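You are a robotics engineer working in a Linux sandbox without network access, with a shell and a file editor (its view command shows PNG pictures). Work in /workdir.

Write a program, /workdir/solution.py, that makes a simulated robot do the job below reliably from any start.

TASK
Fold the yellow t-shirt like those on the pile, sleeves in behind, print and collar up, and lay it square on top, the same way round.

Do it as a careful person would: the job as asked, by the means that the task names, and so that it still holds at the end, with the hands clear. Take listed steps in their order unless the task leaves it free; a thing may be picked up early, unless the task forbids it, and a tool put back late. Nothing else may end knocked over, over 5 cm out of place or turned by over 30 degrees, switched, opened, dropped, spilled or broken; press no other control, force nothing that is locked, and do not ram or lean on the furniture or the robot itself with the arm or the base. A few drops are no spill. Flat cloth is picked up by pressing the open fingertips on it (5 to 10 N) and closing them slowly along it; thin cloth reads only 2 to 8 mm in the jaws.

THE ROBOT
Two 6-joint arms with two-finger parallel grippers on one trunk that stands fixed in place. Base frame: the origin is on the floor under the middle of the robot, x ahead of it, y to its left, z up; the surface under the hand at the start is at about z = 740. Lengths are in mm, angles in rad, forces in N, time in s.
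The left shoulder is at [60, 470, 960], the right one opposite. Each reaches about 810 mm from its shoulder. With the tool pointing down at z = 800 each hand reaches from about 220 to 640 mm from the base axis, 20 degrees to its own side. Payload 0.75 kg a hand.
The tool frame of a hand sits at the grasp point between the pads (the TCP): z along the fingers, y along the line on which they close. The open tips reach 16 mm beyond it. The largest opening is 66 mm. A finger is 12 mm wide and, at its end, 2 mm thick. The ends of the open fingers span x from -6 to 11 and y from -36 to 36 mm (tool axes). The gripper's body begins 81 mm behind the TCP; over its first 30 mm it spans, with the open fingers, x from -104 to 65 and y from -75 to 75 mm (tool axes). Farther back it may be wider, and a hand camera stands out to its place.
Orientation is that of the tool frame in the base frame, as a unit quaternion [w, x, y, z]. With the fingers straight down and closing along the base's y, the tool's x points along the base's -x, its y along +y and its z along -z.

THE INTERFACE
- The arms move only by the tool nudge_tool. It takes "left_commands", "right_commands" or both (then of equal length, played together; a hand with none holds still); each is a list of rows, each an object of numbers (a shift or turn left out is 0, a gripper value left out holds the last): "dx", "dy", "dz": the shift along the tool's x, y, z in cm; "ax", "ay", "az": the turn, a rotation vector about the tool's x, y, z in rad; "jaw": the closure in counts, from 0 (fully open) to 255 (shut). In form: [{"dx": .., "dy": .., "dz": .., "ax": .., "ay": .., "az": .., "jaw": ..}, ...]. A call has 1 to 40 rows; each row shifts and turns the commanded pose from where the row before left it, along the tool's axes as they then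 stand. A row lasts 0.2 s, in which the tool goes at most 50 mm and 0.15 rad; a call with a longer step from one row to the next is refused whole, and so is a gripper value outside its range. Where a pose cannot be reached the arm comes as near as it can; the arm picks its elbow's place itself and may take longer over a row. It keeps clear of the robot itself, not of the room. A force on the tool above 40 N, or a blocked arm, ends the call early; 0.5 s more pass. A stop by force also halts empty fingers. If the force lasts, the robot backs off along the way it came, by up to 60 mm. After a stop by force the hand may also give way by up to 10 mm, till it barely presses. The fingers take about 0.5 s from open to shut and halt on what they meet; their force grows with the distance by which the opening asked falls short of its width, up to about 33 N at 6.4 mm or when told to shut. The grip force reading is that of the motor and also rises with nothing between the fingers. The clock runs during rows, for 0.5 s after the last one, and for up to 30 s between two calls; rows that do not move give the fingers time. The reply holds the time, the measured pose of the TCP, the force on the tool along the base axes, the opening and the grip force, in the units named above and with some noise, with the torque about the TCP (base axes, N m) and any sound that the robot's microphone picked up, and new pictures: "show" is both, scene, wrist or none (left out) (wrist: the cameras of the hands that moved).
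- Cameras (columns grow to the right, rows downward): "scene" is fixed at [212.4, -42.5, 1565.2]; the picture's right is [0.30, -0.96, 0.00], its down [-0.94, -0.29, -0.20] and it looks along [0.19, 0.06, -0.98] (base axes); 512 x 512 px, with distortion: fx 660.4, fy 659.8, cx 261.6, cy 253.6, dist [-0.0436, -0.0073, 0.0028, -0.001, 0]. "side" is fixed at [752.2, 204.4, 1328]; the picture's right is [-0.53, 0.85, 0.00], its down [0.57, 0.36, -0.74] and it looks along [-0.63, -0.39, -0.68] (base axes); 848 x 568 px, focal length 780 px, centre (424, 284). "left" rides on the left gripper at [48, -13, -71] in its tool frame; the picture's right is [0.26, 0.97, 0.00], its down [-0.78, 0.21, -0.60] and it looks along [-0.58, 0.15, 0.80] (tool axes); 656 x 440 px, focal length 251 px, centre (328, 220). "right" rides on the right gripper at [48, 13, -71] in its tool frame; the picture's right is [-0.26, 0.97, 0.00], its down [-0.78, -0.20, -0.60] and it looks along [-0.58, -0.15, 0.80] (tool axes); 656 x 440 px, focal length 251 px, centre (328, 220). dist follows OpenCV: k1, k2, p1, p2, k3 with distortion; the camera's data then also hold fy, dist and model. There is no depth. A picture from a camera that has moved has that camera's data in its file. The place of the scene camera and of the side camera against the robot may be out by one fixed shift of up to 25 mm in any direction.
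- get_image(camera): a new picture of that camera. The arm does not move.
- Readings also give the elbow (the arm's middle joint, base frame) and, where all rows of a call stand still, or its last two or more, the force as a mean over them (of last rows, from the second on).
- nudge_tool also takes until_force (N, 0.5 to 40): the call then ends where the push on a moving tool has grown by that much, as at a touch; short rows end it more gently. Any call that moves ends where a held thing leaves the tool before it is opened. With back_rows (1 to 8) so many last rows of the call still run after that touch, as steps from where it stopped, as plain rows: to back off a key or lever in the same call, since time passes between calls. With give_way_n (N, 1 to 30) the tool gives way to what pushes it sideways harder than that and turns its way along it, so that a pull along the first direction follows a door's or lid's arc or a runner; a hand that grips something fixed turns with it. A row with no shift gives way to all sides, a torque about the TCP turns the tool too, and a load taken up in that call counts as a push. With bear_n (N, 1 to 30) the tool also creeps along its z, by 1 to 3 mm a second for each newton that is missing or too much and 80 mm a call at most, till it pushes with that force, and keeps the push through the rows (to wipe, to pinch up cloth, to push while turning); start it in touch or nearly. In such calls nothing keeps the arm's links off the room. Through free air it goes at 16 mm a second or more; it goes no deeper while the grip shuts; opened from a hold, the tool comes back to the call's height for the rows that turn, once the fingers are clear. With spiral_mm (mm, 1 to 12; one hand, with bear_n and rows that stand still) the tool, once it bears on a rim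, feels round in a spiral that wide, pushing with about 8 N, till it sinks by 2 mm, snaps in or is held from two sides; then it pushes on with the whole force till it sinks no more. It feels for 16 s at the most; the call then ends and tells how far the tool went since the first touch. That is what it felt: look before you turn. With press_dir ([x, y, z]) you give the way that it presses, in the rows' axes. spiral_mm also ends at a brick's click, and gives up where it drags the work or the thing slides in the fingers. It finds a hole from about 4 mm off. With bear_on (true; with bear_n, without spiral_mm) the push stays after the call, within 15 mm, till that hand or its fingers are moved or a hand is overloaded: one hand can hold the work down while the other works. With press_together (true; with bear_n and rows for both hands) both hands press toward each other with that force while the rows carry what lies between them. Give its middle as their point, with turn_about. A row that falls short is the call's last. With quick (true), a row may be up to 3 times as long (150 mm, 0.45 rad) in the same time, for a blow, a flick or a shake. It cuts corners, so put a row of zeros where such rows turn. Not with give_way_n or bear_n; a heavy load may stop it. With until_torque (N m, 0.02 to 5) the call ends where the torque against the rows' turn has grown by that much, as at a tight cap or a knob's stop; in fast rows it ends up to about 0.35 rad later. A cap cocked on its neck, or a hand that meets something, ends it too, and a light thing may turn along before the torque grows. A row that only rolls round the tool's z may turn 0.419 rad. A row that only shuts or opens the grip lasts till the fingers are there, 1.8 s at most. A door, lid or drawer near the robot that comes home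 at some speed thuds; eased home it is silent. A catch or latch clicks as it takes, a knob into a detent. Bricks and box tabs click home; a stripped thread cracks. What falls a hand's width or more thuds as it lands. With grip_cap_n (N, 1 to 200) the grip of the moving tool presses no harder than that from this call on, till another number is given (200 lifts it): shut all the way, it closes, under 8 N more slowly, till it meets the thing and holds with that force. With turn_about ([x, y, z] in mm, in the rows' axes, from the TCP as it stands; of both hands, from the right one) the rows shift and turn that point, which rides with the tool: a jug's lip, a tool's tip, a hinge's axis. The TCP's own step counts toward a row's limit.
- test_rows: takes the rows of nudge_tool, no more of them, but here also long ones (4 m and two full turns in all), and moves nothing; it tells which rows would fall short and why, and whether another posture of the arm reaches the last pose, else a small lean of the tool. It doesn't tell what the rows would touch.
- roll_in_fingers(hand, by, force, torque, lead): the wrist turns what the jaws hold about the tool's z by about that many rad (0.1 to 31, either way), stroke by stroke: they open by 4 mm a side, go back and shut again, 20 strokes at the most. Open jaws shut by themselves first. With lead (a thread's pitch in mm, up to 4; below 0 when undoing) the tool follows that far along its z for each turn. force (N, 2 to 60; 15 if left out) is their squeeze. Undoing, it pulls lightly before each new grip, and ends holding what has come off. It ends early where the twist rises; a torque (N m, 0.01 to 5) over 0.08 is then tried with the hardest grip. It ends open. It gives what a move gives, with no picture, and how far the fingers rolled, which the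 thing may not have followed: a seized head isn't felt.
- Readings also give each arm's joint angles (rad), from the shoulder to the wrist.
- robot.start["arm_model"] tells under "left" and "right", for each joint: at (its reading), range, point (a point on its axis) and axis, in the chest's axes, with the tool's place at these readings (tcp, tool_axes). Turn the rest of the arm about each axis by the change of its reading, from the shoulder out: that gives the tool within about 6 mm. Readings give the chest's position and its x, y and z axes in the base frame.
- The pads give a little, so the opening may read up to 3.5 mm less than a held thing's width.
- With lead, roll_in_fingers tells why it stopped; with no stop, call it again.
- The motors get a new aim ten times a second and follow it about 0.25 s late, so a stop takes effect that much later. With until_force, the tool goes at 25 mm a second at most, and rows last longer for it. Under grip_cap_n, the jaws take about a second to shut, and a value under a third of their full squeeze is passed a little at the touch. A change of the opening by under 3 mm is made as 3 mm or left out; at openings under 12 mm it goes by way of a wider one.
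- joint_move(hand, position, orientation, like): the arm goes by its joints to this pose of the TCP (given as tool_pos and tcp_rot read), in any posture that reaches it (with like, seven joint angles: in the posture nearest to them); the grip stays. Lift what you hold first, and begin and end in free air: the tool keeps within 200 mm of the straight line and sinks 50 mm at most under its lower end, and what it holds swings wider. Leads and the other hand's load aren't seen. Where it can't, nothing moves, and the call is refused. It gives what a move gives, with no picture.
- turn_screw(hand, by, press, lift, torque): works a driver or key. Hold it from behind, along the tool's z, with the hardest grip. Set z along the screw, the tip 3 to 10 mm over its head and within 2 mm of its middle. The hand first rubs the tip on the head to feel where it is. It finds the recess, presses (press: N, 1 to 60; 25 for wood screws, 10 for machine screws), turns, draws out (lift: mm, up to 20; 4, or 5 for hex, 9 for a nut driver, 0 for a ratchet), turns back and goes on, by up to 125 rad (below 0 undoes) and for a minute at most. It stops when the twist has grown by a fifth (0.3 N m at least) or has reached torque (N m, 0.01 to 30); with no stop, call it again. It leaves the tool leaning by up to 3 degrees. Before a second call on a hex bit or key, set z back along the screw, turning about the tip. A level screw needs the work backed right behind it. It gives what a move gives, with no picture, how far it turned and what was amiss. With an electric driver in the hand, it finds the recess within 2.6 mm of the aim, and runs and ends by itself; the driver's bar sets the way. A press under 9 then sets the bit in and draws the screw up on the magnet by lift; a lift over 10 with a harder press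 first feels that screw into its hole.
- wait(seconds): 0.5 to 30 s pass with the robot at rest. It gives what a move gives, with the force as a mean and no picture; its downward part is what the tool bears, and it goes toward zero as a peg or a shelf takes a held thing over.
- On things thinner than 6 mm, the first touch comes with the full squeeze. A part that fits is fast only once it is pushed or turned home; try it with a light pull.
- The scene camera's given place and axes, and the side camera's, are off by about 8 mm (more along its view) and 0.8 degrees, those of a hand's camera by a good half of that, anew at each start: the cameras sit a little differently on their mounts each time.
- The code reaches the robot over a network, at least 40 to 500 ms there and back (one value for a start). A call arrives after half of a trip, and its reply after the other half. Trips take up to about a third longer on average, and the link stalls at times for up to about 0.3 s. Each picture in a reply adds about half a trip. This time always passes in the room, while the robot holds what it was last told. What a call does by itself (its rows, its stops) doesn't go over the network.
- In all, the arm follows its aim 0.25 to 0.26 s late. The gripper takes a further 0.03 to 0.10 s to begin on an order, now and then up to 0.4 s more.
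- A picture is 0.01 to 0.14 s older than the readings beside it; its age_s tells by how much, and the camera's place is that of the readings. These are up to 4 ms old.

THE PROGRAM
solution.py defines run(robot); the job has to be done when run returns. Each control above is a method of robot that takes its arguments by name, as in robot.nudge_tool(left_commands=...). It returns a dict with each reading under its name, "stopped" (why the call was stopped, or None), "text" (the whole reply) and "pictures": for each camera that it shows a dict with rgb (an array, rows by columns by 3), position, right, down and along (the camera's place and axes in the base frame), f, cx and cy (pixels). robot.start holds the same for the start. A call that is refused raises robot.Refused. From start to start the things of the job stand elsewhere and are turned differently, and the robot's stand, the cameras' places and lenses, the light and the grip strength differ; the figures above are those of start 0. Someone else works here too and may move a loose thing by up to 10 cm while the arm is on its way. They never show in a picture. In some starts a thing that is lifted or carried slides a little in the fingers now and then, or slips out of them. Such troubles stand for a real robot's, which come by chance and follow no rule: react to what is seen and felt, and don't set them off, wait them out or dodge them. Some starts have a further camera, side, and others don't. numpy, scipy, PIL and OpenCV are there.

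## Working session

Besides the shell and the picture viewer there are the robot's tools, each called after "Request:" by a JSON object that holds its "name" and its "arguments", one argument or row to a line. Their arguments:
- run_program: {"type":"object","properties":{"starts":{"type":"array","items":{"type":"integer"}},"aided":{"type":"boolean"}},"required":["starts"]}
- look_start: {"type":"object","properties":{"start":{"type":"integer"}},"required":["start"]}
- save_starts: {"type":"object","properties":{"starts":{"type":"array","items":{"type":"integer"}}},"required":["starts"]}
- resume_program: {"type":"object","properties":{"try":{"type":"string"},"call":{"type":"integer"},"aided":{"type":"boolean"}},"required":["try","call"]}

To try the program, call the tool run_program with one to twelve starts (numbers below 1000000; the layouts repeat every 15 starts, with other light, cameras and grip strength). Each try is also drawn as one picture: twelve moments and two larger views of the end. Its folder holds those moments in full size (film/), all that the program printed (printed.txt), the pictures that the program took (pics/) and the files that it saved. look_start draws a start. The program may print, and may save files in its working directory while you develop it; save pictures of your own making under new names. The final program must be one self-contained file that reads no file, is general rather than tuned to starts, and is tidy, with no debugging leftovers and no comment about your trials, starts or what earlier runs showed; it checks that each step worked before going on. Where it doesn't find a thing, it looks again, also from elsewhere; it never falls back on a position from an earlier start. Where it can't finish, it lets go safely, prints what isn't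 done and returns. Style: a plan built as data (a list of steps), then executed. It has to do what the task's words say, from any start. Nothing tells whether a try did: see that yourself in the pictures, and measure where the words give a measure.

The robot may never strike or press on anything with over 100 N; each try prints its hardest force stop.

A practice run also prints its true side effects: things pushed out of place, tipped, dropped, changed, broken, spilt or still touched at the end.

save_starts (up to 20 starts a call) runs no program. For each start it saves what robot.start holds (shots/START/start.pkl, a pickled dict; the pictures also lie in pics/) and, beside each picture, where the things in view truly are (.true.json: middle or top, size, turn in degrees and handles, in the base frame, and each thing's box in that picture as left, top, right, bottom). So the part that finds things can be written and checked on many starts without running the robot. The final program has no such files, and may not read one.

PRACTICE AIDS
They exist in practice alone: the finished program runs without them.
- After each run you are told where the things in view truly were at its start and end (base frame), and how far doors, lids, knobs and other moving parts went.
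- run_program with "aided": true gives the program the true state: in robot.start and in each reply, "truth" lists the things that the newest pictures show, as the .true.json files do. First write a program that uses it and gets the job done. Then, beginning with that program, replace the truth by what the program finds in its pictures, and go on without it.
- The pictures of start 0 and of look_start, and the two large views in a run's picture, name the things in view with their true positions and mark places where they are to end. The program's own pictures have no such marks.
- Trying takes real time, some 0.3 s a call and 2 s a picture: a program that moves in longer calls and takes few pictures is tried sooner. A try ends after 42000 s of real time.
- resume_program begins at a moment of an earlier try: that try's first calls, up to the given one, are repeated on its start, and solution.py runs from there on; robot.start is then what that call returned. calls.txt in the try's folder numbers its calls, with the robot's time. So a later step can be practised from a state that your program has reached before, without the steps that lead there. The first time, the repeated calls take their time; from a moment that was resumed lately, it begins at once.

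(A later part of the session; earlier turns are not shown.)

```bash
cd /workdir && sed -n 420,830p solution.py
```

```text
    def box(self, size, frame):
        """The folded garment of about this size near the frame, or None if it is not seen."""
        points, length, width = self.edge(), size.length, size.width
        for slack in (45, 25):
            u, v = frame.local(points).T
            along, across = (u > 15) & (u < length - 55), np.abs(v) < width / 2 - 15
            parts = [along & (np.abs(v - side * width / 2) < slack) for side in (1, -1)]
            parts += [across & (np.abs(u - end) < slack) for end in (0, length - 10)]
            if min(map(np.count_nonzero, parts)) * self.step < 40:
                return None
            left, right = (fitted_line(u[part], v[part]) for part in parts[:2])
            near, far = np.median(u[parts[2]]), np.percentile(u[parts[3]], 94)
            middle, spread = (left + right) / 2, left - right
            frame = Frame(frame.world((near, np.polyval(middle, near))), frame.yaw + np.degrees(middle[0]))
            length, width = far - near, np.polyval(spread, (near + far) / 2)
        return Box(frame, length, width, spread[0] * length)

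    def print_patch(self):
        """The largest purple patch, or None."""
        labels = cv2.connectedComponents((self.purple > 0.5).astype(np.uint8))[1]
        areas = np.bincount(labels.ravel())[1:] * self.step ** 2
        if areas.max(initial=0) < 500:
            return None
        points = self.xy[labels == 1 + areas.argmax()]
        spokes = (points - points.mean(0)) @ (1, 1j)
        return Patch(points.mean(0), areas.max(), np.angle((spokes ** 4).sum(), deg=True) / 4)


def pile_in(views, near):
    """The pile whose print is near this place, or None. Its height is that at which the views
    agree about the print, and its collar lies at the end farther from the print."""
    def sharpness(z):
        purple = Map(views, near, 110, z).purple
        return (purple ** 2).sum() / (purple.sum() + 1)

    top = max(range(765, 865, 3), key=sharpness)
    patch = Map(views, near, 150, top).print_patch()
    if patch is None:
        return None
    found = Map(views, near, 230, top - 8, share=0.85)
    frame = found.search(PACKET.polygon(), range(0, 180, 3))
    if frame.local(patch.middle)[0] > PACKET.length / 2:
        frame = Frame(frame.world((PACKET.length, 0)), frame.yaw + 180)
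    box = found.box(PACKET, Frame(frame.origin, wrap(frame.yaw)))
    return box and Pile(box, top, patch)


def calibrate(views, arms, mounts, frame):
    """Fit the joints' offsets, the cameras' mounts and the shirt's frame to its outline in all
    the views. Gives the frame and the share of the outline's points that agree."""
    rays = []
    for view in views:
        pixels = borders(view.yellow, view.hidden)
        rays.append(view.rays(pixels[::len(pixels) // 120 + 1]) if len(pixels) else np.zeros((0, 3)))
    spread = np.r_[40, 40, 5, [1.2, 1.2, 1.2, 3, 2, 2] * 2,
                   np.ravel([[4.5] * 3 + [0.4] * 3 if name in arms else [14] * 3 + [0.7] * 3 for name in mounts])]

    def apply(x):
        for arm, offsets in zip(arms.values(), x[3:15].reshape(2, 6)):
            arm.offsets = np.radians(offsets)
        for mount, values in zip(mounts.values(), x[15:].reshape(-1, 6)):
            mount[:] = values
        return frame.moved(MIDDLE, x[:3])

    def gaps(x, chosen):
        shirt = apply(x)
        return signed_distance(shirt.local(np.vstack([v.ground(r, CLOTH) for v, r in zip(views, chosen)])), SHIRT)

    x = np.zeros(len(spread))
    for scale in (25, 10, 4, 2):
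        shirt, chosen = apply(x), []
        for view, ray in zip(views, rays):
            xy = view.ground(ray, CLOTH)
            near = np.abs(signed_distance(shirt.local(xy), SHIRT)) < 20 + 2 * scale
            chosen.append(ray[near & ~view.behind_beam(xy, CLOTH)])
        x = least_squares(lambda x: np.r_[0.6 * softened(gaps(x, chosen), scale), x / spread], x,
                          x_scale=spread, ftol=1e-3, max_nfev=15).x
    agreeing = np.mean(np.abs(gaps(x, chosen)) < 4)
    return apply(x), agreeing


# ---------------------------------------------------------------- moving

# Places from which the left hand's camera looks at something: (x and y from it, z, yaw, tilt).
# Those of the right hand are their mirror images.
LOOK = [(-60, 250, 1040, -90, tilt) for tilt in (0, 17, 34)]
LOOK_ROUND = [(50, 170, 960, -150, 10), (-40, 130, 890, -160, 0), (-30, 130, 930, -60, 12),
              (-50, 130, 900, 40, 8), (-130, 140, 1000, 0, 6), (-130, 140, 1000, 0, 28)]
LOOK_AHEAD = [(-100, 0, 1060, 0, tilt) for tilt in (0, 17, 34)]
LOOK_HIGH = [(0, -120, 1060, 90, 5), (0, -120, 1060, 90, 22), (110, 0, 1020, -150, 10), (50, 60, 1040, -60, 4)]

REST = {hand: pose((330, 330 * SIDE[hand]), 1020, -45 * SIDE[hand]) for hand in HANDS}

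# A pinch at an edge: the place on the edge, the way inward, how far outside it the outer finger
# stands, the opening, the dip of the outer finger, about the hand's yaw, its lean toward its
# shoulder, and how far it goes inward as it closes.
Grip = namedtuple("Grip", "edge inward outside opening dip facing lean scoop", defaults=(0, 0))

PRESSED = 7.0  # how far the aim lies under the surface while a hand bears on it


class Stopped(Trouble):
    """The robot ended a move early."""


class Body:
    """Both arms and the cameras, worked in true poses."""

    def __init__(self, robot):
        self.robot = robot
        self.arms = {hand: Arm(hand, robot.start) for hand in HANDS}
        self.mounts = {name: np.zeros(6) for name in robot.start["pictures"]}

    def actual(self, hand):
        return self.arms[hand].actual()

    def aim(self, hand):
        return self.arms[hand].aim()

    def holds(self, hand):
        """Whether there is cloth between the shut fingers."""
        return self.arms[hand].opening > 1.0

    def rows(self, hand, path, openings):
        """The rows that take a hand's aim along the path, and the joints at their end."""
        arm = self.arms[hand]
        rows, joints = [], arm.command
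        for hand_pose, opening in zip(path, openings):
            tcp, tool = arm.forward(joints)[:2]
            joints = arm.joints_for(hand_pose, joints)
            next_tcp, next_tool = arm.forward(joints)[:2]
            step = np.r_[tool.T @ (next_tcp - tcp) / 10, Rotation.from_matrix(tool.T @ next_tool).as_rotvec()]
            rows.append(dict(zip(("dx", "dy", "dz", "ax", "ay", "az"), step.round(6).tolist())))
            if opening is not None:
                rows[-1]["jaw"] = int(round(255 * (1 - min(opening / OPEN, 1))))
        return rows, joints

    def play(self, paths, openings=None, **options):
        """One row for each pose of the hands' paths, which are equally long."""
        count = len(next(iter(paths.values())))
        openings = openings if isinstance(openings, list) else [openings] * count
        for first in range(0, count, 40):
            parts = {hand: self.rows(hand, path[first:first + 40], openings[first:]) for hand, path in paths.items()}
            try:
                reply = self.robot.nudge_tool(**{hand + "_commands": part[0] for hand, part in parts.items()},
                                              **options)
            except self.robot.Refused as refusal:
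                raise Trouble(f"a move was refused ({refusal})") from None
            for arm in self.arms.values():
                arm.read(reply)
            for hand, (_, joints) in parts.items():
                arm = self.arms[hand]
                arm.command = arm.joints if reply["stopped"] else joints
                if "bear_n" in options and not reply["stopped"]:
                    arm.sink_aim(arm.actual()[2] - PRESSED)
            if reply["stopped"]:
                raise Stopped(reply["stopped"])

    def move(self, ways, step=42, opening=None, **options):
        """Take the hands' aims together through their lists of poses, at most step a row."""
        paths = {hand: [self.aim(hand)] for hand in ways}
        for leg in zip(*ways.values()):
            spans = [goal - path[-1] for goal, path in zip(leg, paths.values())]
            rows = max(max(np.linalg.norm(span[:3]) / step, (abs(span[3]) + np.linalg.norm(span[4:])) / 7.5)
                       for span in spans)
            for goal, path in zip(leg, paths.values()):
                path.extend(np.linspace(path[-1], goal, int(rows) + 2)[1:])
        self.play({hand: path[1:] for hand, path in paths.items()}, opening, **options)

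    def follow(self, ways, piece=6, step=42, **options):
        """Like move, but piece by piece, each time making up for how far the hands trail."""
        count = len(next(iter(ways.values())))
        cuts = sorted({0, *range(count - 1, 0, -piece), count})
        for first, last in zip(cuts, cuts[1:]):
            pieces = {}
            for hand, way in ways.items():
                lag = np.clip(self.aim(hand) - self.actual(hand), -25, 25)
                pieces[hand] = [shifted(goal, lag[:2], lag[2]) for goal in way[first:last]]
                if "bear_n" in options:
                    for goal in pieces[hand]:
                        goal[2] = self.aim(hand)[2]
            self.move(pieces, step, **options)

    def shift(self, hands, step=20, opening=None, **change):
        self.move({hand: [shifted(self.aim(hand), **change)] for hand in hands}, step, opening)

    def hold(self, hands, openings, **options):
        """Stand still for as many rows as there are openings."""
        self.play({hand: [self.aim(hand)] * len(openings) for hand in hands}, openings, **options)

    def settle(self, goals, opening=None):
        """Bring the hands truly to their goals. The joints stick, so each comes from the same
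        side every time, and what is left over is then made up for."""
        wanted = {hand: self.arms[hand].joints_for(goal, self.arms[hand].joints) for hand, goal in goals.items()}
        commands = dict(wanted)
        for _ in range(4):
            ways = {}
            for hand, command in commands.items():
                arm = self.arms[hand]
                rising = np.sign(arm.joints_for(shifted(goals[hand], z=10), wanted[hand]) - wanted[hand] + 1e-4)
                ways[hand] = [arm.pose_at(command + np.radians(back) * rising) for back in (1.3, 1.3, 0, 0)]
            self.move(ways, opening=opening)
            commands = {hand: command + wanted[hand] - self.arms[hand].joints for hand, command in commands.items()
                        if np.abs(goals[hand] - self.actual(hand)).max() > 1.8}
            if not commands:
                return

    def travel(self, goals, opening=OPEN, clear=850):
        """Go to the goals through free air, no lower than clear on the way."""
        for _ in range(2):
            ways = {}
            for hand, goal in goals.items():
                arm, here = self.arms[hand], self.aim(hand)
                ways[hand] = [arm.eased(shifted(end, z=max(clear - end[2], 0))) for end in (here, goal)] + [goal] * 2
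            self.move(ways, opening=opening)
            astray = [hand for hand in goals if np.linalg.norm((goals[hand] - self.actual(hand))[:3]) > 20]
            if not astray:
                return
            for hand in astray:
                self.arms[hand].command = self.arms[hand].joints
        raise Trouble(f"the {astray[0]} hand does not get to its place")

    def view(self, name):
        picture = self.robot.get_image(camera=name)["pictures"][name]
        return View(name, picture, self.arms, self.mounts[name])

    def look(self, centre, places=LOOK, hands=HANDS):
        """Views of a place from the hands' cameras; with both hands, from the fixed ones too."""
        views = []
        for dx, dy, z, yaw, tilt in places:
            goals = {}
            for hand in hands:
                arm, side = self.arms[hand], SIDE[hand]
                xy = np.maximum(centre + np.array([dx, side * dy]), (270, -np.inf))
                goals[hand] = arm.eased(pose(xy, z, arm.yaw_near(xy, side * yaw, 360), tilt * unit(side * yaw)))
            self.travel(goals)
            fixed = [name for name in self.mounts if name not in HANDS and hands == HANDS and not views]
            views += [self.view(name) for name in list(hands) + fixed]
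        return views

    def press(self, goals, opening, force):
        """From above the goals, which lie on a surface: come down on them and bear on it."""
        if any(np.linalg.norm(goal[4:]) > 38 for goal in goals.values()):
            raise Trouble("a hand has no room to press on the cloth where it lies")
        self.settle({hand: shifted(goal, z=14) for hand, goal in goals.items()}, opening)
        self.shift(goals, z=-11, step=6)
        bearing = set()
        for _ in range(5):
            self.hold(goals, [opening] * 3, bear_n=force)
            bearing |= {hand for hand in goals if self.arms[hand].push > force}
            if len(bearing) == len(goals):
                return
        raise Trouble("the fingers do not come to rest on the cloth")

    def sliding_paths(self, stations, pivot, spots, top):
        """The paths of hands that stay on their spots of a garment as it goes through the stations."""
        frames = [stations[0]]
        for station in stations[1:]:
            start = frames[-1]
            change = np.r_[station.world(pivot) - start.world(pivot), wrap(station.yaw - start.yaw)]
            rows = int(max(np.linalg.norm(change[:2]) / 18, abs(change[2]) / 4.5)) + 1
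            frames += [start.moved(pivot, change * (k + 1) / rows) for k in range(rows)]
        between, halfway, paths = np.mean(list(spots.values()), 0), frames[len(frames) // 2], {}
        for hand, spot in spots.items():
            arm = self.arms[hand]
            yaw = arm.outward(halfway.world(spot)) - (frames[0].yaw + frames[-1].yaw) / 2
            taut = [between + (spot - between) * (1 + 0.005 * min(k, 3)) for k in range(len(frames))]
            paths[hand] = arm.eased_path([pose(f.world(uv), top, yaw + f.yaw) for f, uv in zip(frames, taut)])
        return paths

    def slide(self, paths):
        """From above the paths' starts: press on the cloth and take it along them."""
        self.press({hand: path[0] for hand, path in paths.items()}, 10, 4)
        self.follow({hand: path[1:] + path[-1:] for hand, path in paths.items()}, piece=5, bear_n=4)
        self.shift(paths, z=55, step=15)

    def grip_pose(self, hand, grip, z):
        arm = self.arms[hand]
        xy = grip.edge + unit(grip.inward) * (grip.opening / 2 - grip.outside)
        yaw = grip.facing + wrap(grip.inward + 90 - grip.facing, 180)
        tilt = grip.dip * unit(grip.inward) + grip.lean * unit(yaw)
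        return arm.eased(pose(xy, z, yaw, tilt), (yaw, yaw + 180))

    def pinch(self, grips, top):
        """From above the grips: press the open fingertips on the cloth and close them slowly."""
        opening = max(grip.opening for grip in grips.values())
        self.press({hand: self.grip_pose(hand, grip, top) for hand, grip in grips.items()}, opening, 6)
        for _ in range(3):
            left = max(self.arms[hand].opening for hand in grips)
            openings = list(np.arange(left - 6, 9, -6)) + [0, 0]
            paths = {hand: [shifted(self.aim(hand), unit(grip.inward) * grip.scoop * (left - gap) / opening)
                            for gap in openings] for hand, grip in grips.items()}
            try:
                return self.play(paths, openings, bear_n=6)
            except Stopped:
                continue
        raise Trouble("the fingers do not close on the cloth")

    def carry(self, paths, early=0, **options):
        """Take what the hands hold along the paths. Where one of two loses it in the early rows,
        the other lays it back as it was; later, it carries on alone."""
        starts = {hand: shifted(self.actual(hand), z=6) for hand in paths}
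        done, lead = 0, next(iter(paths))
        for _ in range(3):
            try:
                self.follow({hand: path[done:] for hand, path in paths.items()}, **options)
                if any(map(self.holds, paths)):
                    return
            except Stopped:
                done += int(np.linalg.norm((paths[lead][done:] - self.actual(lead))[:, :3], axis=1).argmin())
            holding = [hand for hand in paths if self.holds(hand)]
            if holding and len(holding) < len(paths) and done < early:
                self.follow({hand: [shifted(row, z=0 if hand in holding else 30)
                                    for row in path[done::-1] + [starts[hand]] * 2] for hand, path in paths.items()})
                self.let_go({hand: np.zeros(2) for hand in holding})
            if not all(map(self.holds, paths)) and (done < early or not holding):
                raise Trouble("the cloth slipped out of the fingers")
        raise Trouble("the hands keep being stopped")

    def let_go(self, sweeps):
        """Open a little, stroke the held edge flat by each hand's sweep, and draw the fingers out."""
        opening = max(self.arms[hand].opening for hand in sweeps)
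        stroke = [(0.15, 0), (0.3, 0), (0.65, 1), (1, 3)] if np.any(list(sweeps.values())) else [(0, 0)] * 2
        paths = {hand: [shifted(self.aim(hand), share * sweep, rise) for share, rise in stroke]
                 for hand, sweep in sweeps.items()}
        self.play(paths, [opening + 9] + [opening + 17] * (len(stroke) - 1))
        away = {hand: 25 * (UP - axes_of(self.aim(hand))[:, 2]) for hand in sweeps}
        self.move({hand: [self.arms[hand].eased(shifted(self.aim(hand), way[:2], way[2]))]
                   for hand, way in away.items()}, step=13)

    def dip(self, hand, goal):
        """Come down gently on the goal, with the fingers a little apart."""
        self.travel({hand: shifted(goal, z=60)}, 20, clear=goal[2] + 60)
        self.follow({hand: [shifted(goal, z=z) for z in (34, 19, 6, 0, 0)]}, piece=3, step=14)

    def brush(self, hand, start, end):
        """Pass the fingertips from one point to the other, as far as the arm has room."""
        arm = self.arms[hand]
        yaw = arm.yaw_near(start, heading(start - end))
        path = [arm.eased(pose(point, point[2], yaw)) for point in np.linspace(start, end, 9)
                if np.linalg.norm(point[:2] - arm.shoulder[:2]) > NEAREST]
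        self.dip(hand, path[0])
        self.follow({hand: path[1:]}, piece=4, step=18)
        self.shift([hand], z=60)

    def stretch(self, hand, point, way):
        """Hold the cloth down at the point with one fingertip, and slide the other away from it
        by opening the jaws. That draws it smooth and does not drag it along."""
        arm, openings = self.arms[hand], [29, 38, 47, 56, OPEN, OPEN]
        yaw, along = arm.yaw_near(point, way + 90), unit(way)
        self.dip(hand, arm.eased(pose(point[:2] + 10 * along, point[2], yaw, 4 * along)))
        self.play({hand: [shifted(self.aim(hand), (gap - 20) / 2 * along, (gap - 20) / 30) for gap in openings]},
                  openings)
        self.shift([hand], z=60)

    def free(self):
        """Whatever the hands are at: bring held cloth down, let go of it and rise."""
        for hand, arm in self.arms.items():
            if self.holds(hand) and arm.opening < 15:
                self.shift([hand], z=min(860 - self.aim(hand)[2], 0))
            self.hold([hand], [max(arm.opening, 25)] * 2)
            self.move({hand: [arm.eased(shifted(self.aim(hand), z=max(900 - self.aim(hand)[2], 0)))]}, step=15)


# ---------------------------------------------------------------- folding

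FOLD_LINE = 92.0  # the sides are folded in this far from the shirt's middle line
NEAR, FAR = 1, -1  # the shirt's sides, while it lies with its collar to the robot's left
ONE_SIDE_IN = np.minimum(SHIRT, (np.inf, FOLD_LINE + 6))
# What each hand folds of a side: from and to which u, and up to which v it counts as folded in.
PARTS = {"left": (250, 400, FOLD_LINE + 40), "right": (15, 45, FOLD_LINE + 25)}
# How each hand folds its part: how far short of the mirrored place it ends, how high, its twist,
# and how far it goes toward the hem.
Swing = namedtuple("Swing", "short rise twist drift")
SWINGS = {NEAR: {"left": Swing(63, 6, -65, 0), "right": Swing(13, 6, 0, 10)},
          FAR: {"left": Swing(51, 16, 65, 0), "right": Swing(13, 6, 0, 2)}}
# Laying the shirt down draws it to the right and turns it, so it is aimed off by this much.
AIM_ASIDE, AIM_TURN = 6.0, -3.0
# Where the laid shirt is held down, and which way it is drawn smooth from there.
TO_FOLD = [(70, 0, 180), (62, 42, 150), (62, -42, -150)]
TO_SIDES = [(145, -18, 90), (145, 18, -90)]
NEAT = 25.0    # by so much the folded shirt's size and edges may differ from the pile's
SQUARE = 10.0  # and by so much it may be turned against the pile
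WHOLE = 0.86   # a print that looks smaller than this share of the one below is creased or covered


def arc(start, reach, rise, twist):
    """The path of an edge that is folded over to the place that lies reach from its start."""
    path, span, across = [], np.linalg.norm(reach), heading(reach)
    for share in np.arange(1, 19) / 18:
        cos, sin = np.cos(np.pi * share), np.sin(np.pi * share)
        height = 0.425 * span * (0.6 * sin + 0.4 * (1 - abs(cos))) + share * rise
        tilt = -share * (start[4:] + 30 * unit(across + twist / 2))
        path.append(start + pose(reach * (1 - cos) / 2, height, twist * (1 - cos) / 2, tilt))
    return path + path[-1:]


def hem_course(end):
    """How the hem goes to the collar, as (distance along the strip, height). It first draws the
    strip nearer, so that the collar is within reach."""
    back = [(0, 20), (0, 45), (-5, 70), (-20, 95), (-40, 118), (-55, 132), (-67, 140)]
    over = [(-45, 150), (-15, 157), (15, 162), (45, 165)]
    down = [(70 + (end - 70) * np.sin(angle), 22 + 143 * np.cos(angle) * (0.75 + 0.25 * np.cos(angle)))
            for angle in np.linspace(0, np.pi / 2, 11)]
    return back + over + down + down[-1:]


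def lifting_course(height):
    """How the folded shirt is lifted by its fold, as (along it, across, height, turn, dip). It is
    drawn straight until it hangs free, which keeps its sides folded in."""
    return [(0, 0, 10, 0, 10), (0, 0, 30, 0, 8), (-5, 0, 60, 0, 5), (-25, 0, 100, 0, 0), (-55, 0, 140, 0, 0),
```

```bash
cd /workdir && sed -n 830,1240p solution.py
```

```text
    return [(0, 0, 10, 0, 10), (0, 0, 30, 0, 8), (-5, 0, 60, 0, 5), (-25, 0, 100, 0, 0), (-55, 0, 140, 0, 0),
            (-85, 0, 175, 0, 0), (-100, 0, 205, 0, 0), (-100, -5, 215, 0, 0), (-95, -45, 230, 10, 0),
            (-50, -170, height, 50, 0)]


def laying_course(hanging):
    """How a hanging shirt is laid on the pile, as (distance short of its place, height). Its end
    is drawn in over the pile's edge; a last push from beyond its place spreads the collar."""
    down = [(hanging + 44, hanging + 25), (hanging + 44, hanging + 5)]
    slope = np.linspace((hanging + 38, hanging - 22), (-3, 20), 13)
    return [*down, *slope, (-14, 17), *np.linspace((-21, 15), (28, 14), 5), (28, 14)]


class Job:
    """What is known of the shirt and the pile, and what the plan's steps do with them."""

    def __init__(self, robot):
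        self.body = Body(robot)
        self.frame = None     # where the shirt lies
        self.outline = SHIRT  # its shape
        self.box = None       # its measures, once both sides are in
        self.map = None       # how it looks, as long as nothing has touched it
        self.pile = None      # the pile as it was without the shirt
        self.laid = None      # and with the shirt on it

    # ---- looking

    def middle(self):
        return self.frame.world(middle_of(self.outline))

    def mapped(self, views):
        found = Map(views, self.middle(), 410)
        if self.pile:
            found.known &= found.xy[..., 1] > self.pile.box.middle()[1] + 145
            found.cloth &= found.known
        return found

    def search(self, outline):
        return self.map.search(outline, self.frame.yaw + np.arange(-32, 33, 4))

    def seen_flat(self, outline):
        """Take the shirt's place from the map, if it shows the shirt's unfolded part."""
        unfolded = outline[:, 1].max() - 65
        frame, agreeing = self.map.fit(SHIRT, self.search(outline), MIDDLE, lambda uv: uv[:, 1] < unfolded)
        if agreeing < 0.6 or self.map.filled(frame.world(outline)) < 0.8:
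            return False
        self.frame = frame
        return True

    def seen_folded(self, size):
        """Take the shirt's place and shape from the map, if it shows it folded to about this size."""
        box = self.map.box(size, self.search(size.polygon()))
        if not box or abs(box.length - size.length) > 35 or abs(box.width - size.width) > 35:
            return False
        self.frame, self.outline, self.box = box.frame, box.polygon(), box
        return True

    def seen_as_it_was(self):
        return self.seen_folded(self.box) if self.box else self.seen_flat(self.outline)

    def observe(self, *shapes):
        """Which of the tests for a shape is the first to find the shirt. Looks from more places if need be."""
        views = []
        for places in (LOOK, LOOK_ROUND):
            if self.map is None or views:
                views += self.body.look(self.middle(), places)
                self.map = self.mapped(views)
            for number, seen in enumerate(shapes):
                if seen():
                    return number
        raise Trouble("the shirt is not to be seen lying in a shape that can be worked on")

    def lying_out(self, frame, side):
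        """The outermost point of each hand's part of a side, where that is not folded in."""
        u, v = (frame.local(self.map.edge()) * (1, side)).T
        points = {}
        for hand, (low, high, limit) in PARTS.items():
            out = np.flatnonzero((u > low) & (u < high) & (v > limit) & (v < 320))
            if len(out) > 8:
                k = out[v[out].argmax()]
                points[hand] = frame.world((u[k], side * v[k]))
        return points

    def approach(self, goals, **options):
        """Go above the cloth and make sure that it has not been moved meanwhile. Gives the views."""
        self.body.travel(goals, **options)
        views = {name: self.body.view(name) for name in [*goals, "scene"]}
        before, self.map = self.map, None
        if before and before.differs(views.values()):
            if before.differs(self.body.look(self.middle())):
                raise Trouble("the shirt has been moved")
            self.body.travel(goals, **options)
        return views

    def survey_pile(self, places):
        """The pile, looked for at one place after the other, or None."""
        for place in places:
            views = self.body.look(np.array(place), LOOK_AHEAD, ["right"])
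            patch = Map(views, place, 300, TABLE + 60).print_patch()
            pile = patch and pile_in(views + self.body.look(patch.middle, LOOK_HIGH, ["right"]), patch.middle)
            if pile:
                return pile
        return None

    # ---- handling

    def aimed(self, grip, view, top, at_corner):
        """The grip, put right by how the cloth's edge lies in a close view. Away from a corner the
        view tells nothing about the place along the edge."""
        spot, inward = self.frame.local(grip.edge), unit(grip.inward)
        close, agreeing = Map([view], grip.edge, 170, top, step=1.0).fit(
            self.outline, self.frame, spot, lambda uv: np.linalg.norm(uv - spot, axis=1) < (100 if at_corner else 60))
        if agreeing < 0.75:
            return grip
        if at_corner:
            return grip._replace(edge=close.world(spot), inward=grip.inward + close.yaw - self.frame.yaw)
        return grip._replace(edge=grip.edge + inward * ((close.world(spot) - grip.edge) @ inward))

    def grab(self, grips, top, at_corner=True):
        """Pinch the cloth at the grips. A hand that misses it tries again farther in, and then
        goes by the map for its place along the edge."""
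        body = self.body
        for _ in range(3):
            views = self.approach({hand: body.grip_pose(hand, grip, 815) for hand, grip in grips.items()}, clear=815)
            body.pinch({hand: self.aimed(grip, views[hand], top, at_corner) for hand, grip in grips.items()}, top)
            grips = {hand: grip._replace(outside=grip.outside - 4)
                     for hand, grip in grips.items() if not body.holds(hand)}
            if not grips:
                return
            at_corner = False
            body.hold(grips, [30])
            body.shift(grips, z=50)
        raise Trouble("the fingers do not get hold of the cloth")

    # ---- the steps, each followed by its check

    def find_shirt(self):
        """Find the flat shirt, and learn from its outline where the hands and cameras truly are."""
        body = self.body
        for place in [(440, 40), (480, 200), (480, -120)]:
            views = body.look(np.array(place))
            frame = Map(views, place, 460, step=4).search(SHIRT, range(-180, 180, 4))
            views += body.look(frame.world(MIDDLE), LOOK_ROUND)
            frame, agreeing = calibrate(views, body.arms, body.mounts, frame)
            if agreeing > 0.85:
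                self.frame = frame
                return

    def shirt_is_found(self):
        return self.frame is not None

    def make_room(self):
        self.body.travel({"left": REST["left"]})

    def pile_is_found(self):
        known = [self.pile.patch.middle] if self.pile else []
        found = self.survey_pile(known + [(400, -400), (420, -600), (560, -300)])
        self.pile = found or self.pile
        return found is not None

    def goal_of(self, place):
        """The frame that a place stands for, kept clear of the pile."""
        (x, y), yaw = place.middle, place.yaw
        half_span = np.abs(Frame.placing(middle_of(self.outline), (0, 0), yaw).world(self.outline)[:, 1]).max()
        return Frame.placing(middle_of(self.outline), (x, max(y, self.pile.box.middle()[1] + half_span + 187)), yaw)

    def stations(self, goal, pivot, spots):
        """The frames that the shirt is slid through. Pulled along the line through the hands
        before and after a wide turn, the unfolded cloth stays flat."""
        frame = self.frame
        if self.outline is not SHIRT or not 30 < abs(wrap(goal.yaw - frame.yaw)) < 150:
            return [frame, goal]
        line = unit(heading(spots["left"] - spots["right"]))
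        legs = np.linalg.solve(np.c_[line @ frame.axes, line @ goal.axes], goal.world(pivot) - frame.world(pivot))
        turning = goal.world(pivot - np.clip(legs[1], -60, 0) * line)
        return [frame, Frame.placing(pivot, turning, frame.yaw), Frame.placing(pivot, turning, goal.yaw), goal]

    def slide_to(self, place):
        """Press on the shirt with both hands and slide it to the place, unless it is there.
        A hand that would be too near the beam presses farther from it."""
        if self.is_at(place):
            return
        goal, pivot = self.goal_of(place), np.array(place.pivot)
        spots = {hand: np.array(spot, float) for hand, spot in place.spots.items()}
        for _ in range(20):
            paths = self.body.sliding_paths(self.stations(goal, pivot, spots), pivot, spots, place.top)
            cramped = [hand for hand, path in paths.items() if path[0][0] < BEAM_FACE + 27 or path[0][4] < -25]
            if not cramped:
                break
            for hand in cramped:
                spots[hand] += self.frame.axes @ (6, 0)
        self.approach({hand: shifted(path[0], z=45) for hand, path in paths.items()})
        self.body.slide(paths)
        self.frame = goal

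    def is_at(self, place):
        self.observe(self.seen_as_it_was)
        goal = self.goal_of(place)
        off = np.linalg.norm(goal.world(middle_of(self.outline)) - self.middle())
        return off < 30 and abs(wrap(goal.yaw - self.frame.yaw)) < 8

    def fold_side(self, side):
        """The left hand takes the cuff and the right hand the hem's corner, and both fold them in."""
        frame, mirror, across = self.frame, np.array([1, side]), self.frame.yaw - 90 * side
        usual = {"left": Grip(frame.world((0.2 * CUFF_LOW + 0.8 * CUFF_HIGH) * mirror),
                              frame.yaw + side * (heading(CUFF_HIGH - CUFF_LOW) - 90), 10, 28, 5, -90),
                 "right": Grip(frame.world((HEM_CORNER + (19, 0)) * mirror), across, 9, 28, 5, 90)}
        edge, grips, swings = self.map.edge(), {}, {}
        for hand, outermost in self.lying_out(frame, side).items():
            grips[hand], swings[hand] = usual[hand], SWINGS[side][hand]
            if np.linalg.norm(edge - usual[hand].edge, axis=1).min() > 25:
                grips[hand] = usual[hand]._replace(edge=outermost, inward=across)
                swings[hand] = swings[hand]._replace(short=14, twist=0)
        if not grips:
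            return
        self.grab(grips, CLOTH)
        paths = {}
        for hand, (short, rise, twist, drift) in swings.items():
            span = 2 * (side * frame.local(grips[hand].edge)[1] - FOLD_LINE) - short
            reach = span * unit(across) - drift * unit(frame.yaw)
            paths[hand] = self.body.arms[hand].eased_path(arc(self.body.actual(hand), reach, rise, twist))
        self.body.carry(paths, early=11)
        self.body.let_go({hand: np.zeros(2) for hand in paths})

    def side_is_in(self, side):
        if side == NEAR:
            self.observe(lambda: self.seen_flat(ONE_SIDE_IN))
            self.outline = SHIRT if self.lying_out(self.frame, side) else ONE_SIDE_IN
            return self.outline is ONE_SIDE_IN
        return self.observe(self.seen_as_strip, self.seen_as_it_was) == 0

    def seen_as_strip(self):
        frame = self.search(STRIP.polygon())
        return not self.lying_out(frame, FAR) and not self.lying_out(frame, NEAR) and self.seen_folded(STRIP)

    def fold_in_half(self):
        """Both hands take the hem and lay it on the collar."""
        body, strip = self.body, self.box
        u, v = strip.frame.local(self.map.edge()).T
        shoulders = v[(np.abs(u - strip.length + 50) < 25) & (np.abs(v) < strip.width / 2 + 40)]
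        collar = strip.frame.world((strip.length - 50, np.percentile(shoulders, [10, 90]).mean()))
        half = max((strip.width - strip.flare) / 2 - 20, 66)
        grips = {hand: Grip(strip.frame.world((0, side * half)), strip.frame.yaw, 10, 37, 8, -90 * side, lean=24)
                 for hand, side in SIDE.items()}
        self.grab(grips, CLOTH + 1.5)
        starts = {hand: body.actual(hand) for hand in HANDS}
        between = np.mean(list(starts.values()), 0)[:2]
        course, paths = Frame(between, heading(collar - between)), {}
        for hand, start in starts.items():
            taut = (SIDE[hand] * (half + 2) - course.local(start)[1]) * course.axes[1]
            path = [shifted(start, distance * unit(course.yaw), height)
                    + min(k / 3, 1) * pose(taut, 0, 0, -8 * unit(course.yaw))
                    for k, (distance, height) in enumerate(hem_course(strip.length - 200))]
            paths[hand] = body.arms[hand].eased_path(path)
        body.carry({hand: path[:7] for hand, path in paths.items()}, early=3, piece=7)
        body.carry({hand: path[7:] for hand, path in paths.items()})
        body.let_go({hand: 16 * unit(course.yaw) for hand in HANDS})

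    def is_in_half(self):
        return self.observe(lambda: self.seen_folded(PACKET), self.seen_as_it_was) == 0

    def pile_below(self, hover):
        """The pile, shifted if its print, seen past the hanging shirt, is not where it was."""
        box, top, patch = self.pile
        for offset in [(0, -35), (60, -35), (0, 40)]:
            self.body.carry({"right": [self.body.arms["right"].eased(shifted(hover, offset, 10))] * 2}, step=18)
            seen = Map([self.body.view("right")], patch.middle, 170, top).print_patch()
            if seen and seen.area > 0.75 * patch.area:
                shift = seen.middle - patch.middle
                if np.linalg.norm(shift) > 25:
                    return Pile(box._replace(frame=Frame(box.frame.origin + shift, box.frame.yaw)), top, seen)
                break
        return self.pile

    def lay_on_pile(self):
        """The right hand lifts the shirt by its fold, turns it round and lays it down print up."""
        body, arm = self.body, self.body.arms["right"]
        self.observe(self.seen_as_it_was)
        self.make_room()
        packet = self.box
        fold = Grip(packet.frame.world((0, -4)), packet.frame.yaw, 6, OPEN, 10, -90, scoop=24)
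        self.grab({"right": fold}, CLOTH + 6.5, at_corner=False)
        start = body.actual("right")
        bite, aside = packet.frame.local(start)
        hanging, held = packet.length - bite, Frame(start, packet.frame.yaw)
        yaw = start[3] + 180 + wrap(self.pile.box.frame.yaw + AIM_TURN - packet.frame.yaw)

        def eased(hand_pose):
            return arm.eased(hand_pose, (hand_pose[3] + 90, hand_pose[3] - 90))

        def laying_path():
            box, top, _ = self.pile
            aim = Frame.placing((packet.length / 2 - bite, aside), box.frame.world((box.length / 2, AIM_ASIDE)),
                                box.frame.yaw + AIM_TURN)
            room = np.linalg.norm(aim.origin - arm.shoulder[:2]) - NEAREST
            return [eased(pose(aim.world((max(distance, -room), 0)), top + 4 + height, yaw))
                    for distance, height in laying_course(hanging)]

        lift = [eased(pose(held.world((u, v)), start[2] + height, start[3] + turned, dip * unit(held.yaw + turned)))
                for u, v, height, turned, dip in lifting_course(self.pile.top + hanging + 29 - start[2])]
        body.carry({"right": lift[:4]}, step=18)
        body.carry({"right": lift[4:]}, piece=3, step=20)
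        hover = laying_path()[0]
        body.carry({"right": [pose((430, min(hover[1], -260)), hover[2], (lift[-1][3] + yaw) / 2)]}, step=18)
        self.pile = self.pile_below(hover)
        path = laying_path()
        body.carry({"right": path[:1] * 2}, step=18)
        body.carry({"right": path[1:]}, piece=4, step=25)
        room = np.linalg.norm(path[-1][:2] - arm.shoulder[:2]) - NEAREST
        body.let_go({"right": -np.clip(room, 0, 35) * unit(self.pile.box.frame.yaw)})

    def is_on_pile(self):
        """Whether the pile has grown by a shirt with its print up."""
        self.laid = self.survey_pile([self.pile.patch.middle])
        if self.laid and self.laid.top > self.pile.top + 9:
            return True
        self.observe(self.seen_as_it_was)
        return False

    def on_pile(self, u, v, height):
        return np.r_[self.pile.box.frame.world((u, v)), self.pile.top + height]

    def print_shown(self):
        return self.laid.patch.area / self.pile.patch.area if self.laid else 0

    def stretch(self, places):
        for u, v, way in places:
            self.body.stretch("right", self.on_pile(u, v, 20), self.pile.box.frame.yaw + way)

    def smooth(self):
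        """Brush back the corners of the fold, in case they stand up, and draw the top flat."""
        for side in (1, -1):
            self.body.brush("right", self.on_pile(95, -25 * side, 52), self.on_pile(15, 100 * side, 42))
        self.stretch(TO_FOLD)

    def uncrease(self):
        """Draw the print out to both sides, unless it shows whole."""
        if self.print_shown() < WHOLE:
            self.stretch(TO_SIDES)
            self.laid = self.survey_pile([self.pile.patch.middle])

    def is_neat(self):
        """Whether the print shows whole and square, and the edges lie on those of the pile."""
        if self.print_shown() < WHOLE:
            return False
        old, new = self.pile, self.laid
        shift = np.abs(old.box.frame.axes @ (new.box.middle() - old.box.middle()))
        growth = np.abs([new.box.length - old.box.length, new.box.width - old.box.width])
        return max(shift + growth / 2) < NEAT and abs(wrap(new.patch.turn - old.patch.turn, 90)) < SQUARE


# ---------------------------------------------------------------- the plan

# Where the shirt's middle is slid to and how it is turned there, the spots on it that the hands
# press on, the point that it turns about, and the height of its top.
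Place = namedtuple("Place", "middle yaw spots pivot top")
SIDE_ON = Place((510, 100), 90, {"right": (30, -100), "left": (355, 155)}, (210, -45), CLOTH)
NEARER = Place((326, 150), 90, {"right": (50, 60), "left": (400, 55)}, MIDDLE, CLOTH + 3.5)
HEM_FIRST = Place((508, 9), 1, {"right": (40, -50), "left": (365, 65)}, MIDDLE, CLOTH + 5.5)

# Where a step's check fails, the plan is taken up again back steps earlier, till its goes are spent.
Step = namedtuple("Step", "what act check args back goes", defaults=((), 0, 4))
PLAN = [
    Step("find the shirt", Job.find_shirt, Job.shirt_is_found),
    Step("find the pile", Job.make_room, Job.pile_is_found),
    Step("turn the shirt side-on", Job.slide_to, Job.is_at, (SIDE_ON,)),
    Step("fold the near side and sleeve in", Job.fold_side, Job.side_is_in, (NEAR,), back=1),
    Step("draw the shirt nearer", Job.slide_to, Job.is_at, (NEARER,)),
    Step("fold the far side and sleeve in", Job.fold_side, Job.side_is_in, (FAR,), back=1),
    Step("turn the hem to the robot", Job.slide_to, Job.is_at, (HEM_FIRST,)),
    Step("fold the hem up to the collar", Job.fold_in_half, Job.is_in_half, back=1),
    Step("look at the pile again", Job.make_room, Job.pile_is_found),
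    Step("lay the shirt on the pile", Job.lay_on_pile, Job.is_on_pile, back=1),
    Step("smooth it out", Job.smooth, Job.is_on_pile, goes=1),
    Step("leave it neat, with no crease in the print", Job.uncrease, Job.is_neat, goes=2),
]


def attempt(job, step):
    """One go at a step. Its check looks at what has come of it, even if it broke off."""
    try:
        step.act(job, *step.args)
    except Trouble as trouble:
        print(f"Broke off the step '{step.what}': {trouble}.")
        job.map = None
        job.body.free()
    return step.check(job, *step.args)


def run(robot):
    job, index, failures = Job(robot), 0, Counter()
    try:
        while index < len(PLAN):
            if attempt(job, PLAN[index]):
                index += 1
                continue
            failures[index] += 1
            if failures[index] == PLAN[index].goes:
                raise Trouble("the step's check keeps failing")
            index -= PLAN[index].back
    except Exception as trouble:  # whatever it is, the hands still have to let go
        print(f"Gave up: {trouble}. Not done: " + "; ".join(step.what for step in PLAN[index:]) + ".")
    try:
        job.body.free()
        job.body.travel(REST)
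    except Trouble as trouble:
        print(f"The hands are not back at rest: {trouble}.")
```

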